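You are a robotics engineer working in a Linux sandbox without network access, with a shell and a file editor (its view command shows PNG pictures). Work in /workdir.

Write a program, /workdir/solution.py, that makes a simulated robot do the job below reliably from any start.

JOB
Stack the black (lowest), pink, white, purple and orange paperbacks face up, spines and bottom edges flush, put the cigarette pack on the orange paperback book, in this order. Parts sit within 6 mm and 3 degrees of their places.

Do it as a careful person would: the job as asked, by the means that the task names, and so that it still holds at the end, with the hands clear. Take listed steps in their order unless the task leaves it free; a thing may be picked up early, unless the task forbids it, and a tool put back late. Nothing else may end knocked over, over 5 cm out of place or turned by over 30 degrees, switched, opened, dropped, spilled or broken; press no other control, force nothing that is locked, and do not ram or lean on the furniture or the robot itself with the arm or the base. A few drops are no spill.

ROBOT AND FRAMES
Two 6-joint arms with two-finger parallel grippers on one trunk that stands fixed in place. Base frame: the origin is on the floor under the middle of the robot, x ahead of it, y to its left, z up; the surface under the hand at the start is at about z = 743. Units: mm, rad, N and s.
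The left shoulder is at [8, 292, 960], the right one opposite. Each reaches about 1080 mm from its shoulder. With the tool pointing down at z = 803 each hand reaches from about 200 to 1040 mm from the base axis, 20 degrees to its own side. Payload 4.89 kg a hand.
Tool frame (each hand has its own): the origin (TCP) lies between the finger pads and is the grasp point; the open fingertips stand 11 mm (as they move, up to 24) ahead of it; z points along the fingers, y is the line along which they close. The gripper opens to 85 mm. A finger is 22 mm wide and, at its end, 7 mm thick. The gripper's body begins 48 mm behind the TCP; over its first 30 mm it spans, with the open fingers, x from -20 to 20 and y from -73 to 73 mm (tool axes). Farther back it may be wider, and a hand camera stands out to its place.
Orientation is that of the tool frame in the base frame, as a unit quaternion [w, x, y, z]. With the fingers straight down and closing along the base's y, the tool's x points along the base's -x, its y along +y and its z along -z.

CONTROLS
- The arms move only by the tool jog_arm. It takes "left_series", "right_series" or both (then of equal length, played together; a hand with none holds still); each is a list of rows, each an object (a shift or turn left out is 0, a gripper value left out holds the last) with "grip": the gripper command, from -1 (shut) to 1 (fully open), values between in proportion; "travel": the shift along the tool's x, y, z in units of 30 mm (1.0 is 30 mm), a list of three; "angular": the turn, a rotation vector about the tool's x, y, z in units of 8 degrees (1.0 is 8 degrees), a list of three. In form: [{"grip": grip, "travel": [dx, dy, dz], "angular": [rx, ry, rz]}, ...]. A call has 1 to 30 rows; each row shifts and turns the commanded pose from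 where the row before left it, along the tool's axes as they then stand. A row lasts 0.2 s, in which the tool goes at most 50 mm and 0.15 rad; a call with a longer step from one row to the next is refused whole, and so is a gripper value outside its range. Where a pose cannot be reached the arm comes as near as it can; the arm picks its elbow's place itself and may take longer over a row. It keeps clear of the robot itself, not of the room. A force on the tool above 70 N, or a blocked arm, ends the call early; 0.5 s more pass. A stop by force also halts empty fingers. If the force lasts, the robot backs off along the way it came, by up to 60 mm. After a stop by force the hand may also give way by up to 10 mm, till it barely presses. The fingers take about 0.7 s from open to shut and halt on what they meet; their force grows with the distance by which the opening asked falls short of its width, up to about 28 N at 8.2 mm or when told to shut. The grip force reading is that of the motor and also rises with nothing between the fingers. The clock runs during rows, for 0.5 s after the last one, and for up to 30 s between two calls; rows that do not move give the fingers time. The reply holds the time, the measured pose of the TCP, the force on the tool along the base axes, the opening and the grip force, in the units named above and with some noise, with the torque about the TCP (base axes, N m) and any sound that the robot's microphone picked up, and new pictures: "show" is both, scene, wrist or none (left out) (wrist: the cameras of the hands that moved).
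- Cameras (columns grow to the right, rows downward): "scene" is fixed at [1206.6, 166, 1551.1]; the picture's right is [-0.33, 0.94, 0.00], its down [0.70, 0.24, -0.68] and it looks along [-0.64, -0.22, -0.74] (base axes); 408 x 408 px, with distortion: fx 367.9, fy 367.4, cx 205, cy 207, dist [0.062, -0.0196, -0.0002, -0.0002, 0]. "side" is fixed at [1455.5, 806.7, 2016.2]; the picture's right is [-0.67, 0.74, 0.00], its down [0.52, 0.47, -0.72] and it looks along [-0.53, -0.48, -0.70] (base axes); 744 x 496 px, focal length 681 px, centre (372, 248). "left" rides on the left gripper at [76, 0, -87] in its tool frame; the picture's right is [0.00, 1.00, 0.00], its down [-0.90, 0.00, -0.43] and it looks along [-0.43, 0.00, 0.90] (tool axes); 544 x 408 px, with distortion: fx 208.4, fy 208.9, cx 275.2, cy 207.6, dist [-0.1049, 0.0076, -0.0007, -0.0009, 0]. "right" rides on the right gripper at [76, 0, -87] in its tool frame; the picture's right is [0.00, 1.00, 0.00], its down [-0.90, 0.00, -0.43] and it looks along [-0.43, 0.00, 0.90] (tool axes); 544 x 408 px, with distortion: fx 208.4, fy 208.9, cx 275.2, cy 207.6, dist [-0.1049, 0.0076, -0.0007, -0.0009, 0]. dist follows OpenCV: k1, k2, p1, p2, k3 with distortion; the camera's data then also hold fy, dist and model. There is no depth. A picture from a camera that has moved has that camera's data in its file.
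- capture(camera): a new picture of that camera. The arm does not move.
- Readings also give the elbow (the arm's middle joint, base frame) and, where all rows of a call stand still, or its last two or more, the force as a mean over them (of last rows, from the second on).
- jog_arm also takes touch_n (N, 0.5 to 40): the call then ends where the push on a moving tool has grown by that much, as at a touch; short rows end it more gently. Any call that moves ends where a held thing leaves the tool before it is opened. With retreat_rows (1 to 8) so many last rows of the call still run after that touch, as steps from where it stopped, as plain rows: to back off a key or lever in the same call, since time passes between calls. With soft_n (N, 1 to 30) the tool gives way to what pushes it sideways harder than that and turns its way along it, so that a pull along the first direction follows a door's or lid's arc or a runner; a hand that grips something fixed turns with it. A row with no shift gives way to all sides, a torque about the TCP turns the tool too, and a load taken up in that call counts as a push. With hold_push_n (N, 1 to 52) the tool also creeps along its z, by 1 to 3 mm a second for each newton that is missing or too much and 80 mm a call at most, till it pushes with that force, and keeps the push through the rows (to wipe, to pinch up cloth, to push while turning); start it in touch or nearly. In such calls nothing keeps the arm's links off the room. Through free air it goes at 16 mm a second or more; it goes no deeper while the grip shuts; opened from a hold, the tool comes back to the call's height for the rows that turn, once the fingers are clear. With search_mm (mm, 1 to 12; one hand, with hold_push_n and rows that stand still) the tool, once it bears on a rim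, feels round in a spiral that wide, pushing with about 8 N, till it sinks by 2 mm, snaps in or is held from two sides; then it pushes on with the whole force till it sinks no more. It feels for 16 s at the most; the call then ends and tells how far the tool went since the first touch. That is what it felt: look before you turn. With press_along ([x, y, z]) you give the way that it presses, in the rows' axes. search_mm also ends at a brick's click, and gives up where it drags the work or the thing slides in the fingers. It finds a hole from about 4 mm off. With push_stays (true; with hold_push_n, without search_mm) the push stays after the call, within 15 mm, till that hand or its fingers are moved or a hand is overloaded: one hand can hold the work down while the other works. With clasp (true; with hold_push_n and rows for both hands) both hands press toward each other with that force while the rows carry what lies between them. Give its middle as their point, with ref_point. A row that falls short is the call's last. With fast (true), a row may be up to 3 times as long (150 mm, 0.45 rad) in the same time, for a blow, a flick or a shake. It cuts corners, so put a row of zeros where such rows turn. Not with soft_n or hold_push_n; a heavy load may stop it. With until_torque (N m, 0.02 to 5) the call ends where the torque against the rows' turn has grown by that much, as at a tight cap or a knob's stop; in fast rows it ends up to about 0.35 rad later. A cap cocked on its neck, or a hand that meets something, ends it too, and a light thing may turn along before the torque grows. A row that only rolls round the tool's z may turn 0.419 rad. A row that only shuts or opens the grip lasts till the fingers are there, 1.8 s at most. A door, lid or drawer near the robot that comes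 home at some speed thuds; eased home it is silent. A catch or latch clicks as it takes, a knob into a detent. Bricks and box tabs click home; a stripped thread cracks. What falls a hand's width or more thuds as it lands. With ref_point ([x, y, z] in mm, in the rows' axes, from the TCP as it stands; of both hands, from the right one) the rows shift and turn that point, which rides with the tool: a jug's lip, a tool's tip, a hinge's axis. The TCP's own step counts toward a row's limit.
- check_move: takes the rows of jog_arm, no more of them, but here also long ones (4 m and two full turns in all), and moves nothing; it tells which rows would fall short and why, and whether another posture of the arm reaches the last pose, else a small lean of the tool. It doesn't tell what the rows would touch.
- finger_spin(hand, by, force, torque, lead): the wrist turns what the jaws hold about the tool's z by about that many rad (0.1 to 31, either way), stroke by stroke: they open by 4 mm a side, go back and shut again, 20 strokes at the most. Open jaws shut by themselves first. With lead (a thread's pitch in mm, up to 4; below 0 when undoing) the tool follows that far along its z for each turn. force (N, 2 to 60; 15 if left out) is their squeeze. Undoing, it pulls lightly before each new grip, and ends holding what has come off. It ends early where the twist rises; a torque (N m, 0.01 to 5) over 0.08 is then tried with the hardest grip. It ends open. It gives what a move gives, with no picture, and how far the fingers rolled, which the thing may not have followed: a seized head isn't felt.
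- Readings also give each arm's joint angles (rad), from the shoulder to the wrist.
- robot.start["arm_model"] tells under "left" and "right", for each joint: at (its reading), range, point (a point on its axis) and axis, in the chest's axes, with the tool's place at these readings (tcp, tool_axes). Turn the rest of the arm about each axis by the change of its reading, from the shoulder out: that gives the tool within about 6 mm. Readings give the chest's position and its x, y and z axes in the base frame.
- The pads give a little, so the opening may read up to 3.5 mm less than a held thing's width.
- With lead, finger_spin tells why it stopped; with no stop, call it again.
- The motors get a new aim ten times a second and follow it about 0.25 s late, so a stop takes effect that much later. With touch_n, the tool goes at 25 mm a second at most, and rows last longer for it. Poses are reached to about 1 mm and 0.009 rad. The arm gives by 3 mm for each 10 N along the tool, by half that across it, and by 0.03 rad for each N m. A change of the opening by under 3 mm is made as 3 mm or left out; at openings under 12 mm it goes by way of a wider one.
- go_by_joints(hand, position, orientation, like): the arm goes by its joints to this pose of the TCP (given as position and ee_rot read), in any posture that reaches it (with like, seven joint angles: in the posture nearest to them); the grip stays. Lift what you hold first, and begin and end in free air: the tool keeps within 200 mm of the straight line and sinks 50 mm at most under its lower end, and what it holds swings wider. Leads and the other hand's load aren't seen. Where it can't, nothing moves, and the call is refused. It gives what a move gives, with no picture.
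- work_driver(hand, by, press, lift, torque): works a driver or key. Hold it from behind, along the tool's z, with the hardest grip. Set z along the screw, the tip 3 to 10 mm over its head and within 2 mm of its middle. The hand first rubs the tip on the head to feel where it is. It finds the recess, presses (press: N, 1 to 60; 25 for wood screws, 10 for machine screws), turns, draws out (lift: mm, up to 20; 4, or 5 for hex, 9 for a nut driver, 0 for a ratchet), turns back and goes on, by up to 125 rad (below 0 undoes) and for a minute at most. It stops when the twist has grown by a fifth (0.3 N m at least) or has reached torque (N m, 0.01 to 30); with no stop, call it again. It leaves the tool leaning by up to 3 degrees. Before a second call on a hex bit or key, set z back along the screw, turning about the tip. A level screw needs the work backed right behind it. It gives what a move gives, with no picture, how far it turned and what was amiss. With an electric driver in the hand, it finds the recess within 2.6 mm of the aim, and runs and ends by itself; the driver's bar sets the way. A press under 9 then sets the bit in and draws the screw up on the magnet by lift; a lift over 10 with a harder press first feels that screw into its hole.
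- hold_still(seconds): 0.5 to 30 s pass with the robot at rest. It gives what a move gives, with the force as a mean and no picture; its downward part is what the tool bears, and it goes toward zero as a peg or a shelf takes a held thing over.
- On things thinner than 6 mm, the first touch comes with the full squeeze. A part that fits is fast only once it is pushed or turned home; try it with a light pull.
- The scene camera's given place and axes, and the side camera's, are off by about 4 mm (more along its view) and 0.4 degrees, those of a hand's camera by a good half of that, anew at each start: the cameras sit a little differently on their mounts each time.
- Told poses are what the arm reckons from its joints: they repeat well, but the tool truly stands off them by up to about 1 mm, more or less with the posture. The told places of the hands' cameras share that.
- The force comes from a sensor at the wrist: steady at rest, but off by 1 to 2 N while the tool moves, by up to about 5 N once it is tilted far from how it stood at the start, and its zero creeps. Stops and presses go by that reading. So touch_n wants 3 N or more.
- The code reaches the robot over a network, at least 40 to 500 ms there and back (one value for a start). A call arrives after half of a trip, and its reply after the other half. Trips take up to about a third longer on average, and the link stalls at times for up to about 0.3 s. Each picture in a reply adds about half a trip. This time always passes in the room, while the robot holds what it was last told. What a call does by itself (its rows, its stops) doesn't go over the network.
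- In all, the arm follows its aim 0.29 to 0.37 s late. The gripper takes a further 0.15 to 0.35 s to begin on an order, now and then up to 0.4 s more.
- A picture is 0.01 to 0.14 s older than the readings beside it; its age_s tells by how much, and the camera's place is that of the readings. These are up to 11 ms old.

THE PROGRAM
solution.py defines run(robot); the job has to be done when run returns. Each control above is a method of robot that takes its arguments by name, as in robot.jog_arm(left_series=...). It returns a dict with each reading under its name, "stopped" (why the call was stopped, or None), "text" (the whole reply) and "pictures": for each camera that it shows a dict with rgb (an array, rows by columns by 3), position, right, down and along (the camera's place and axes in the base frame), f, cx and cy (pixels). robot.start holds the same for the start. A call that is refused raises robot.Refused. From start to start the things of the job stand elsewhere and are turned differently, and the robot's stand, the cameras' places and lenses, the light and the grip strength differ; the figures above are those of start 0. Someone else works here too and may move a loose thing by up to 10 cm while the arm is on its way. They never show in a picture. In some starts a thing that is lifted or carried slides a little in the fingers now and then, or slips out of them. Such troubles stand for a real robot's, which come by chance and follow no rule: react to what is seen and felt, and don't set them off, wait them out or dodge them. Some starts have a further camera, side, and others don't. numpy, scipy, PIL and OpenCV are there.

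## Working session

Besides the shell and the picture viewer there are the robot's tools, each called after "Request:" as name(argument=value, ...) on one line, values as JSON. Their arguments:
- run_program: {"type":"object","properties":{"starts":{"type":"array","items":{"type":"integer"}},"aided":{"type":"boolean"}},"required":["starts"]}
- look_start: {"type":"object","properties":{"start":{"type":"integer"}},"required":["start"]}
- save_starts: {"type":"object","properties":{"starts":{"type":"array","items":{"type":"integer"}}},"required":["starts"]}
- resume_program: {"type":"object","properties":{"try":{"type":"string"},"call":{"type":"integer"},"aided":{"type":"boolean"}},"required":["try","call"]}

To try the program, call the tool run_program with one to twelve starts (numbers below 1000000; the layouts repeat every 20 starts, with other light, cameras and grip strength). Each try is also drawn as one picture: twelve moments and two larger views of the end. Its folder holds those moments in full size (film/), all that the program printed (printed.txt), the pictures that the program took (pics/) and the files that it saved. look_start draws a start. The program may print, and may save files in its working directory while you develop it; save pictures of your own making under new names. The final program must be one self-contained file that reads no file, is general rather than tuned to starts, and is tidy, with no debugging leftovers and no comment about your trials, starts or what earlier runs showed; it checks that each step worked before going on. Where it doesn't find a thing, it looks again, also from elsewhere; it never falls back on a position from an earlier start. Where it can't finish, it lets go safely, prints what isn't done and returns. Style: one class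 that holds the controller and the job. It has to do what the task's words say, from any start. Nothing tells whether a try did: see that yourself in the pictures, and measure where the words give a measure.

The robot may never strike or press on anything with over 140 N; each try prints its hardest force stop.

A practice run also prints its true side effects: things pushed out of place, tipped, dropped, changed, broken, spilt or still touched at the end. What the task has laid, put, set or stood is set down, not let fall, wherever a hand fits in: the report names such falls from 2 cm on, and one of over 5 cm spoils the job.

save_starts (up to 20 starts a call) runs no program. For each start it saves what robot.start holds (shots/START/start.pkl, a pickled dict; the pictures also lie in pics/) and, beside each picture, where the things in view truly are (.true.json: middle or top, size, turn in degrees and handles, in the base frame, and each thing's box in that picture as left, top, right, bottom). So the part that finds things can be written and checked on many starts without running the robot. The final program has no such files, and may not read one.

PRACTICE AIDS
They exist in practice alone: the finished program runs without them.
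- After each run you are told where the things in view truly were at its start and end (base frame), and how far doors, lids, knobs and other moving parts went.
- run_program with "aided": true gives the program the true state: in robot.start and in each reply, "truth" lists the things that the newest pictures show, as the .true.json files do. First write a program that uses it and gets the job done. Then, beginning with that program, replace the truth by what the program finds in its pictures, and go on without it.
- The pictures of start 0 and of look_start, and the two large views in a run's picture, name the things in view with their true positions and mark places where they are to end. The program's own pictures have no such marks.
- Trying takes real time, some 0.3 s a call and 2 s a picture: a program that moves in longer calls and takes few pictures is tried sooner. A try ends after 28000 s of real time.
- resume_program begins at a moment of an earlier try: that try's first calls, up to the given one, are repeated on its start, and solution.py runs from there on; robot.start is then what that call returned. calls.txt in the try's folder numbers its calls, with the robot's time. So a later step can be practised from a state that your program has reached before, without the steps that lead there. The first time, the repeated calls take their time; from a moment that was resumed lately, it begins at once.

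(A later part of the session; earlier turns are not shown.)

```bash
cd /workdir && ls dev && cat dev/build.sh && wc -l dev/p_*.py && cat dev/p_head.py && cat dev/p_plan.py
```

```text
adj.json
base.py
both.sh
build.sh
df.py
df2.py
df3.py
df4.py
df5.py
dragstat.py
e1.py
e2.py
e3.py
e4.py
e5.py
e6.py
e7.py
exp_cig.py
exp_drag.py
exp_side.py
geo.py
lay.py
lay2.py
layouts.pkl
m.png
m1.png
m_all.png
master.pkl
meas.py
mkexp.sh
mktpl.py
mktpl2.py
mont.py
o.png
ortho.py
p_ctrl.py
p_ctrl_v1.py
p_ctrl_v2.py
p_ctrl_v3.py
p_ctrl_v4.py
p_debug.py
p_head.py
p_head_v4.py
p_plan.py
p_plan_v2.py
p_plan_v3.py
p_plan_v4.py
p_vision.py
pack_tpl.py
pics.py
prints.txt
pushstat.py
rect.pkl
side_0.png
side_12.png
side_16.png
side_4.png
side_8.png
sol_022.py
tc.py
tp.py
tp2.sh
ts.py
tse.py
tsf.py
tsv.py
tt.py
tv.py
#!/bin/bash
cd /workdir/dev
python3 - "$1" <<'P'
import sys
head=open('p_head.py').read(); i=head.index('\n\ndef wrap')
s=head[:i]+'\n'+open('prints.txt').read()+head[i:].rstrip('\n')+'\n\n\n'+open('p_vision.py').read()+open('p_plan.py').read()+open('p_ctrl.py').read()
if sys.argv[1]=='debug': s+=open('p_debug.py').read()
open('../solution.py','w').write(s)
compile(s,'solution.py','exec'); print(len(s.split('\n')),'lines')
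P
   656 dev/p_ctrl.py
   568 dev/p_ctrl_v1.py
   597 dev/p_ctrl_v2.py
   624 dev/p_ctrl_v3.py
   626 dev/p_ctrl_v4.py
    98 dev/p_debug.py
    75 dev/p_head.py
    74 dev/p_head_v4.py
   443 dev/p_plan.py
   289 dev/p_plan_v2.py
   383 dev/p_plan_v3.py
   442 dev/p_plan_v4.py
   233 dev/p_vision.py
  5108 total
"""Stacks five paperbacks flush in a given order and lays a cigarette pack on top.

The books are wider than a gripper opens, so both hands clasp a book between their open fingers. A thing that
lies on another, or out of reach, is first pushed along the table by one of its edges. All things are found by
their print, and every step is planned anew from what the cameras show.
"""
import base64
import zlib
from itertools import combinations
from types import SimpleNamespace

import cv2
import numpy as np
from scipy.optimize import least_squares
from scipy.sparse import coo_matrix
from scipy.sparse.csgraph import dijkstra
from scipy.spatial import ConvexHull
from scipy.spatial.transform import Rotation

# Lengths are in mm, angles in rad and forces in N. Levels and tip heights count from the table top.
BOOKS = ("black", "pink", "white", "purple", "orange")
PACK = "pack"
ORDER = BOOKS + (PACK,)
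SIZES = {"black": (140, 232, 20.9), "pink": (140, 219, 9.0), "white": (142, 218, 12.0),
         "purple": (120, 186, 20.0), "orange": (111, 178, 15.9), PACK: (46, 86, 21.0)}
TABLE_Z = 743.0
RIM = (312, 345)  # inner and outer radius of the round table's wooden rim
BASES = {"left": np.array([60.0, 420.0]), "right": np.array([60.0, -420.0])}
REACH = (330, 910)  # of an upright tool, from its arm's base
LEAN_GAIN = 220  # reach that a leaning tool gains, times the sine of its lean
FINGER = 22  # width of a finger
FINGER_BACK = 12  # thickness of a finger a little above its tip
FINGER_GAP = 6  # between the fingers and a book's edge as they go down
PACK_GRASP = -4  # along the pack from its middle, which keeps the fingers off the lid
PACK_OPENING = 64
PACK_PINCH = (53.1, 49.9, 46.7, 43.5)  # small steps to a light squeeze, since the pack's walls are thin
PACK_LEAD = 4.5  # of the pack's middle toward its lid, so that its body lies centred on the book
QUARTER = np.pi / 2
CAMERAS = ("left", "right", "scene")
WORK_DEPTH = 645  # the hands stay this near the round table's middle, clear of what else stands on the long table
HOVER = 130  # height of the fingertips on free moves
TIP_CLEARANCE = 1.2  # between clasping fingertips and what the book lies on
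CLASP_LEAN = np.radians(2.5)  # outward, so that the fingertips' inner edges bear on a book's lower half
SQUEEZE = 28
CLASP_STIFFNESS = 3.3  # N for each mm that a hand is told to go into a book's edge
PUSH_FACE = 7  # the least height of an edge that pushing fingers need
PUSH_SHAPES = [  # slant against the edge's normal, and turn for each mm
    (0, 0), (0.13, 0), (-0.13, 0), (0, 0.0025), (0, -0.0025), (-0.13, 0.004), (0.13, -0.004)]
BRUSH = 14  # how far a pushed thing may shove a loose one
PUSH_LENGTHS = np.arange(0, 320, 15)
HANDY = np.array([620, 0])  # where both hands work with ease
DOUBTFUL = 5  # the extra cost of leaving a thing where no way to take it is seen yet
MAX_STEPS = 45
SURVEY = [  # x, y, z and heading in degrees, of the left and the right hand
    ((560, 250, 1050, 180), (560, -270, 1050, 180)),
    ((700, 130, 1000, 90), (700, -190, 1000, 270)),
    ((600, 200, 1000, 30), (600, -220, 1000, 330)),
    ((520, 330, 1000, 250), (520, -380, 1000, 110)),
    ((820, 230, 960, 150), (820, -260, 960, 210)),
]


def wrap(angle):
    return (angle + np.pi) % (2 * np.pi) - np.pi


def unit(angle):
    return np.stack([np.cos(angle), np.sin(angle)], axis=-1)


def turn_z(angle):
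    c, s = np.cos(angle), np.sin(angle)
    return np.array([[c, -s, 0], [s, c, 0], [0, 0, 1]])




# ---------------------------------------------------------------- planning
# A spot is [x, y, yaw]; arrays of many have these last. A box is a spot and two half sizes; arrays have these first.
# A layout maps names to things (spot, level, top, leaning, fixed). A cost of 1 is about one handling.


def shifted(spots, along, across=0.0):
    """Spots moved along their own x and y."""
    x, y, yaw = np.moveaxis(spots, -1, 0)
    c, s = np.cos(yaw, dtype=np.float32), np.sin(yaw, dtype=np.float32)
    return np.stack([x + along * c - across * s, y + along * s + across * c, yaw], -1)


def boxes(spots, half_x, half_y):
    return np.array(np.broadcast_arrays(*np.moveaxis(spots, -1, 0), half_x, half_y), np.float32)


def outline(name, spots, margin=0.0):
    return boxes(spots, SIZES[name][0] / 2 + margin, SIZES[name][1] / 2 + margin)


def corners(name, spots):
    width, length, _ = SIZES[name]
    return np.stack([shifted(spots, i * width / 2, j * length / 2)[..., :2] for i in (-1, 1) for j in (-1, 1)])


def gap(first, second):
    """How far boxes lie apart; negative where they overlap."""
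    (x1, y1, yaw1, a1, b1), (x2, y2, yaw2, a2, b2) = first, second
    c1, s1, c2, s2, dx, dy = np.cos(yaw1), np.sin(yaw1), np.cos(yaw2), np.sin(yaw2), x2 - x1, y2 - y1
    c, s = abs(c1 * c2 + s1 * s2), abs(c1 * s2 - s1 * c2)
    return np.maximum(
        np.maximum(abs(dx * c1 + dy * s1) - a1 - a2 * c - b2 * s, abs(dy * c1 - dx * s1) - b1 - a2 * s - b2 * c),
        np.maximum(abs(dx * c2 + dy * s2) - a2 - a1 * c - b1 * s, abs(dy * c2 - dx * s2) - b2 - a1 * s - b1 * c))


def room(box, others, height=0.0):
    """The gap between boxes and the nearest of the things that rise above a height."""
    least = np.full(box.shape[1:], 1e3, np.float32)
    for thing in others.values():
        if thing.top > height:
            least = np.minimum(least, gap(box, thing.box))
    return least


def without(layout, *names):
    return {name: thing for name, thing in layout.items() if name not in names}


def depth_inside(area, points):
    """How far points lie inside a convex area that is given by its half planes."""
    return -np.max(points @ area[:, :2].T + area[:, 2], axis=-1)


def work_area(table, layout):
    """The round table and, as far as books lie on it, the long table that adjoins it, as half planes."""
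    points = [table + RIM[1] * unit(np.radians(np.arange(0, 360, 10)))]
    for name, thing in layout.items():
        if np.linalg.norm(thing.spot[:2] - table) > RIM[1]:
            points += [corners(name, thing.spot), [[table[0] + RIM[1], 0.75 * thing.spot[1] + 0.25 * table[1]]]]
    return ConvexHull(np.vstack(points)).equations


def strain(margin, ample):
    """The cost of a small margin; infinite where none is left."""
    lack = np.clip(1 - margin / ample, 0, 1) ** 2
    return np.where(margin < 0, np.inf, 0.4 * lack + 0.6 * (lack * lack) ** 2)


def flush(name, spots, below=BOOKS[0]):
    """Where a thing belongs in a stack, given the spot of a book in that stack."""
    book = BOOKS[-1] if name == PACK else name
    goal = shifted(spots, (SIZES[book][0] - SIZES[below][0]) / 2, (SIZES[book][1] - SIZES[below][1]) / 2)
    return shifted(goal, 0, PACK_LEAD) if name == PACK else goal


def stack_level(name):
    return sum(SIZES[book][2] for book in BOOKS[:ORDER.index(name)])


def reach_costs(distance):
    return strain(np.minimum(distance - REACH[0], REACH[1] - distance), 60)


def from_base(hand, points):
    return np.linalg.norm(points[..., :2] - BASES[hand], axis=-1)


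def easy_heading(hand, points):
    """The heading at points that leaves the wrist the most room to turn either way."""
    outward = points[..., :2] - BASES[hand]
    return np.pi + np.arctan2(outward[..., 1], outward[..., 0]) + 0.17 * np.sign(BASES[hand][1])


def crossing_costs(hand, points):
    """The cost of a lone hand's going over to the side where the other one is parked."""
    return strain(points[..., 1] * np.sign(BASES[hand][1]) + 170, 120)


def facing(name, spots, side, out=0.0):
    """Spots that look outward from the middle of one of a thing's four edges."""
    return shifted(spots + [0, 0, side * QUARTER], SIZES[name][side % 2] / 2 + out)


def finger_room(places, opening, others, height):
    """The room for the fingers of a hand at places, among the things that rise above a height."""
    fingers = [shifted(places, 0, across * (opening / 2 + 6.5)) for across in (-1, 1)]
    return np.minimum(*(room(boxes(finger, (FINGER + FINGER_GAP) / 2, 8), others, height) for finger in fingers))


def body_room(places, opening, others, level):
    """The room for a gripper's body and linkage, with its fingertips at a level."""
    return room(boxes(places, 26, 51 + 0.29 * opening), others, level + 30)


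def camera_room(places, others, height):
    return room(boxes(shifted(places, 80), 35, 30), others, height)


def clasp_costs(name, spots, level, others):
    """The cost of clasping a book at spots, for each of the four sides that the left hand may take."""
    costs = []
    for side in range(4):
        limit = 80 if side % 2 else 74 - 0.09 * abs(spots[..., 1])  # degrees askew at which the arms near each other
        cost = strain(limit - np.degrees(abs(wrap(spots[..., 2] + (side - 1) * QUARTER))), 50)
        for hand, edge in zip(BASES, (side, side + 2)):
            places = facing(name, spots, edge, (FINGER + FINGER_GAP) / 2)
            free = np.minimum(body_room(places, 85, others, level), camera_room(places, others, level + 75))
            free = np.minimum(free, finger_room(places, 85, others, level + 0.2))
            cost = cost + reach_costs(from_base(hand, shifted(places, 10))) + strain(free - 4, 15)
        costs.append(cost)
    return np.stack(costs, -1)


def pinch_costs(spots, level, others):
    """The cost of pinching the pack at spots, for each hand."""
    places = shifted(spots, 0, PACK_GRASP) + [0, 0, QUARTER]
    free = np.minimum(finger_room(places, PACK_OPENING, others, level + 0.2),
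                      body_room(places, PACK_OPENING, others, level))
    return np.stack([reach_costs(from_base(hand, places)) + crossing_costs(hand, places) + strain(free - 4, 15)
                     for hand in BASES], -1)


def grip_costs(name, spots, level, others):
    return pinch_costs(spots, level, others) if name == PACK else clasp_costs(name, spots, level, others)


def free_spots(name, others, area):
    """A grid of spots where a thing fits on the table."""
    grid = np.meshgrid(np.arange(380, 860, 20), np.arange(-400, 501, 20), np.radians(np.arange(0, 360, 15)))
    spots = np.stack(grid, -1).reshape(-1, 3)
    spots = spots[depth_inside(area, spots[:, :2]) > 90]
    return spots[room(outline(name, spots), others) > 10]


def push_opening(name):
    return 24 if name == PACK else 85


def push_postures(name):
    """The hands, and the quarter turns of their tool from looking away from a pushed edge.

    The back of a single finger will do for the pack, which lets the gripper turn its thin side to the stack.
    """
    return [(hand, quarter) for quarter in range(0, 4, 1 if name == PACK else 2) for hand in BASES]


def push_places(name, spots, side, quarter):
    """The spots of a hand behind an edge."""
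    depth = push_opening(name) / 2 + FINGER_BACK if quarter % 2 else FINGER / 2
    return facing(name, spots, side, depth + FINGER_GAP / 2) + [0, 0, quarter * QUARTER]


def push_lean(hand, places):
    """How far a hand has to lean toward its heading to reach places, and the reach that it still needs then."""
    toward = BASES[hand] - places[..., :2]
    ahead, aside = np.moveaxis(shifted(places * [0, 0, -1], toward[..., 0], toward[..., 1]), -1, 0)[:2]
    short = ahead - np.sqrt(np.maximum((REACH[1] - 40) ** 2 - aside ** 2, 0))
    lean = np.arcsin(np.clip(short / LEAN_GAIN, 0, 0.5)) * (ahead > 400)
    return lean, np.hypot(aside, ahead - LEAN_GAIN * np.sin(lean))


def push_costs(name, spots, side, others):
    """The cost of pushing a thing at spots from a side, for each posture; the fingers may stand over thinner things."""
    costs, opening = [], push_opening(name)
    for quarter in sorted({quarter for _, quarter in push_postures(name)}):
        places = push_places(name, spots, side, quarter)
        free = np.minimum(finger_room(places, opening, others, SIZES[name][2] - PUSH_FACE),
                          body_room(places, opening, others, 0))
        upright, leaning = (strain(np.minimum(free, camera_room(places, others, top)) - 4, 15) for top in (75, 24))
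        for hand in BASES:
            lean, distance = push_lean(hand, places)
            twist = np.degrees(abs(wrap(places[..., 2] - easy_heading(hand, places))))
            costs.append(reach_costs(distance) + crossing_costs(hand, places) + strain(150 - twist, 80)
                         + 0.5 * (quarter % 2) + np.where(lean > 0.1, leaning if quarter else np.inf, upright))
    return np.stack(costs, -1)


def push_ways(name, spots, side):
    """The spots that a thing passes when it is pushed from a side, by starting spot, shape and length of the push."""
    aside, curvature = np.transpose(PUSH_SHAPES)[..., None]
    aside = aside * (name != PACK)  # which is too slick to follow a slant
    turn = curvature * PUSH_LENGTHS
    chord = PUSH_LENGTHS * np.sinc(turn / (2 * np.pi))
    starts = spots[:, None, None]
    heading = starts[..., 2] + (side + 2) * QUARTER + aside + turn / 2
    return starts + np.concatenate([chord[..., None] * unit(heading), turn[..., None] + 0 * starts[..., 2:]], -1)


def sliding_costs(name, spots, layout, area, first):
    """The cost of a thing's sliding through spots, where it may brush loose things aside a little.

    In a first push it may stay as close to anything as it is now, and ride over what it lies on.
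    """
    now, costs = layout[name], 0
    spare = depth_inside(area, spots[..., :2]) - min(60, depth_inside(area, now.spot[:2]) - 4)
    for thing in without(layout, name).values():
        apart, present = gap(outline(name, spots), thing.box), gap(now.box, thing.box) if first else np.inf
        if thing.fixed:
            spare = np.minimum(spare, apart - min(18, present - 2))
        elif now.level > thing.level and present < -2:
            costs = costs + np.maximum(present - apart - 20, 0) / 60
        else:
            spare = np.minimum(spare, apart + BRUSH)
            costs = costs + np.maximum(min(12, present) - apart, 0) / 12
    return costs + strain(spare, 15)


def cheapest_apart(spots, costs, cell):
    """Picks the cheapest of the spots in each cell of a grid."""
    order = np.argsort(costs)
    cells = np.floor(spots[order] / [cell, cell, cell / 110]).astype(int) @ [1000000, 1000, 1]
    return order[np.unique(cells, return_index=True)[1]]


def push_field(name, layout, area, must_land=True):
    """Where up to three pushes take a thing: the spots, their costs, and a function for the pushes to one of them.

    Where it need not land on the table, there is a single push.
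    """
    others = without(layout, name)
    starts, totals = layout[name].spot[None], np.zeros(1)
    origins = np.array([-1])
    found = np.zeros((0, 9))  # x, y, yaw, cost, row of the start, posture, side, shape, length
    for number in range(3 if must_land else 1):
        known = len(found)
        for side in range(4):
            usable = np.isfinite(push_costs(name, starts, side, others)).any(axis=-1)
            ways = push_ways(name, starts[usable], side)
            tight = sliding_costs(name, ways, layout, area, first=number == 0)
            costs = np.maximum.accumulate(push_costs(name, ways, side, others) + tight[..., None], axis=2)
            postures = costs.argmin(axis=-1)
            effort = 1 + PUSH_LENGTHS / 500 + abs(ways[..., 2] - ways[..., :1, 2]) / 5
            costs = costs.min(axis=-1) + totals[usable, None, None] + effort
            landed = (room(outline(name, ways), others) > (14 if layout[name].level else 8)) | (not must_land)
            start, shape, length = at = np.nonzero(np.isfinite(costs) & landed & (PUSH_LENGTHS > 0))
            rows = [ways[at], costs[at], origins[usable][start], postures[at], np.full(len(start), side), shape, length]
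            found = np.vstack([found, np.column_stack(rows)])
        origins = cheapest_apart(found[:, :3], found[:, 3], 40)
        origins = origins[origins >= known]
        origins = origins[np.argsort(found[origins, 3] + np.linalg.norm(found[origins, :2] - HANDY, axis=1) / 150)[:80]]
        starts, totals = found[origins, :3], found[origins, 3]
    ends = cheapest_apart(found[:, :3], found[:, 3], 14)

    def pushes_to(end):
        pushes, row = [], ends[end]
        while row >= 0:
            row, posture, side, shape, length = found[row, 4:].astype(int)
            start = found[row, :3] if row >= 0 else layout[name].spot
            way = push_ways(name, start[None], side)[0, shape, :length + 1]
            pushes.insert(0, ("push", (*push_postures(name)[posture], side), way))
        return pushes

    return found[ends, :3], found[ends, 3], pushes_to


def route(name, layout, area, costs_from):
    """The cheapest way, by pushes or carries or both, to a spot from which costs_from(spots, level) is low.

    Gives the cost, the first step (None to stay) and the boxes that the way needs free.
    """
    thing, others = layout[name], without(layout, name)
    plans = [(np.inf, None, [])]
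    places = free_spots(name, others, area)
    costs = grip_costs(name, places, 0, others)
    usable = np.isfinite(costs).any(axis=1)
    places, costs = places[usable], costs[usable]
    put_costs, put_spots = np.full(costs.shape[1], np.inf), np.zeros((costs.shape[1], 3))
    if len(places):
        carry = costs + 1.2 + np.linalg.norm(places[:, :2] - thing.spot[:2], axis=1)[:, None] / 1500
        carry += 0.05 * abs(wrap(places[:, 2:] - thing.spot[2]))
        onward = costs_from(places, 0)
        onward = np.minimum(onward, (costs + (carry + onward[:, None]).min(axis=0)).min(axis=1))
        costs = carry + onward[:, None]
        put_costs, put_spots = costs.min(axis=0), places[costs.argmin(axis=0)]
    if not thing.leaning:
        plans.append((costs_from(thing.spot[None], thing.level)[0], None, [outline(name, thing.spot, 35)]))
        costs = grip_costs(name, thing.spot, thing.level, others) + put_costs
        grip = np.argmin(costs)
        plans.append((costs[grip], ("carry", grip, put_spots[grip]),
                      [outline(name, spot, 35) for spot in (thing.spot, put_spots[grip])]))
    if thing.leaning or thing.level < 25:
        ends, totals, pushes_to = push_field(name, layout, area)
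        if len(ends):
            costs = np.column_stack([grip_costs(name, ends, 0, others) + put_costs, costs_from(ends, 0)])
            costs += totals[:, None]
            end, grip = np.unravel_index(np.argmin(costs), costs.shape)
            pushes = pushes_to(end)
            needed = [outline(name, spot, 35) for spot in (ends[end], *put_spots[grip:grip + 1])]
            for _, (*_, side), way in pushes:
                needed += [*outline(name, way[::2], 6).T, boxes(facing(name, way[0], side, 14), 20, 60)]
            plans.append((costs[end, grip], pushes[0], needed))
    return min(plans, key=lambda plan: plan[0])


def site_judge(layout, area):
    """A function that tells what the rest of the job would cost with the lowest book at given spots."""
    lowest, slides = BOOKS[0], {}
    rest = without(layout, lowest)
    for name in BOOKS[1:]:
        if name in rest and np.isinf(clasp_costs(name, rest[name].spot, 0, without(rest, name))).all():
            for crowd, clearing in ((rest, 0), (without(rest, *(set(ORDER) - {name})), 2.5)):
                ends, costs, _ = push_field(name, crowd, area)
                costs = costs[:, None] + clasp_costs(name, ends, 0, without(crowd, name)) + clearing
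                if np.isfinite(costs).any():
                    break
            picks = [np.argsort(side)[:min(np.isfinite(side).sum(), 240):8] for side in costs.T]
            slides[name] = [(ends[pick], side[pick]) for pick, side in zip(picks, costs.T)]
        rest = without(rest, name)
    apart = abs(np.arange(4) - np.arange(4)[:, None])
    regrips = 1.3 * np.minimum(apart, 4 - apart)

    def judge(spots, lying):
        others = without(layout, lowest)
        costs = strain(depth_inside(area, corners(lowest, spots)).min(axis=0), 15) + (lying and np.inf)
        costs += strain(room(outline(lowest, spots), others) - 8, 25)
        for name in ORDER[1:]:
            alive = np.isfinite(costs)
            sites, level, thing = spots[alive], stack_level(name), others.pop(name, None)
            around = {**others, lowest: SimpleNamespace(box=outline(lowest, sites), top=level)}
            if name == PACK:
                costs[alive] += pinch_costs(flush(name, sites), level, {}).min(-1)
                if thing:
                    hemmed_in = gap(around[lowest].box, thing.box) < 110
                    costs[alive] += np.minimum(pinch_costs(thing.spot, 0, around).min(-1), 1.5 + DOUBTFUL * hemmed_in)
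                else:
                    costs[alive] += 0.7
                continue
            take = clasp_costs(name, thing.spot, 0, around) if thing else np.full((len(sites), 4), 1.5)
            for side, (ends, slide_costs) in enumerate(slides.get(name, ())):
                stack, midway = outline(lowest, sites[:, None]), (ends + thing.spot) / 2
                free = np.minimum(gap(stack, outline(name, ends)) - 45, gap(stack, outline(name, midway)) - 20)
                take[:, side] = np.minimum(take[:, side], np.min(slide_costs + strain(free, 1), axis=1, initial=np.inf))
            put = clasp_costs(name, flush(name, sites), level, others)
            take = np.minimum(take, 1.5 + DOUBTFUL)
            costs[alive] += (take[:, :, None] + regrips + put[:, None, :]).min(axis=(1, 2), initial=np.inf)
        return costs

    return judge


def goal_route(name, layout, area, goal):
    """The route of a thing to its place in the stack; the lowest book's is to a good site for the stack."""
    others, level = without(layout, name), stack_level(name)
    if name == BOOKS[0]:
        return route(name, layout, area, site_judge(layout, area))
    put = grip_costs(name, goal, level, others)

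    def grips(spots, lying):
        return grip_costs(name, spots, lying, others) + put

    cost, step, needed = route(name, layout, area, lambda spots, lying: grips(spots, lying).min(-1))
    if step is None:
        step = ("stack", np.argmin(grips(layout[name].spot, layout[name].level)), goal)
    return cost, step, needed + [outline(name, goal, 35)]


def things_on(name, layout):
    thing = layout[name]
    return [other for other, upper in without(layout, name).items()
            if upper.level > thing.level + 1 and gap(thing.box, upper.box) < -2]


def park_route(name, layout, area, needed):
    """The route that takes a thing to the table, clear of the needed boxes."""
    def costs_from(spots, lying):
        free = np.min([gap(outline(name, spots), box) for box in needed], axis=0)
        near = room(outline(name, spots), without(layout, name))
        ample = 120 if name == PACK else 30
        remote = np.min([from_base(hand, corners(name, spots)).max(axis=0) for hand in BASES], axis=0)
        return (strain(free - 8, ample) + strain(near - 8, ample) + 2 * strain(REACH[1] + 90 - remote, 160)
                + np.minimum(grip_costs(name, spots, 0, {}).min(-1), 1.5) + (lying and np.inf))

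    return route(name, layout, area, costs_from)


def bring_nearer(layout, area):
    """For when no whole way is seen: the first loose thing that can be pushed toward the hands, and that push."""
    for name in ORDER:
        if not (layout[name].fixed or things_on(name, layout)):
            ends, costs, pushes_to = push_field(name, layout, area, must_land=not layout[name].level)
            gains = np.linalg.norm(layout[name].spot[:2] - HANDY) - np.linalg.norm(ends[:, :2] - HANDY, axis=1)
            if np.any(gains > 50 * costs):
                return name, pushes_to(np.argmax(gains - 50 * costs))[0]
    return None


def clearing_step(name, plan, layout, area, depth, thorough=False):
    """The cost of a thing's route plan(layout), the thing to handle first and the step to take with it.

    Up to depth things in a row are parked to free the way, and if thorough also where that only makes it cheaper.
    """
    def parking(other, needed):
        return clearing_step(other, lambda rest: park_route(other, rest, area, needed), layout, area, max(depth - 1, 0))

    for upper in sorted(things_on(name, layout), key=lambda other: -layout[other].level):
        cost, mover, step = parking(upper, [outline(name, layout[name].spot, 30)])
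        if step is not None:
            return cost + 1.5, mover, step
    cost, step, _ = plan(layout)
    best = (cost, name, step)
    loose = [other for other, thing in without(layout, name).items() if depth and not thing.fixed]
    for blockers in [*combinations(loose[::-1], 1), *combinations(loose, 2)]:
        if np.isfinite(best[0]) and (len(blockers) > 1 or not thorough or step is None):
            break
        cost, _, needed = plan(without(layout, *blockers))
        for blocker in blockers if cost + 1 < best[0] else ():
            extra, mover, first = parking(blocker, needed)
            total = cost + extra + 1.5 * (len(blockers) - 1)
            if first is not None and total < best[0]:
                best = (total, mover, first)
    return best


def next_step(name, layout, area, goal):
    """The thing to handle next and the step to take with it, so that the named thing gets to its place."""
    for depth in (1, 2):
        cost, mover, step = clearing_step(name, lambda rest: goal_route(name, rest, area, goal), layout, area, depth,
                                          thorough=name == BOOKS[0])
        if np.isfinite(cost):
            return mover, step
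    return bring_nearer(layout, area)
```

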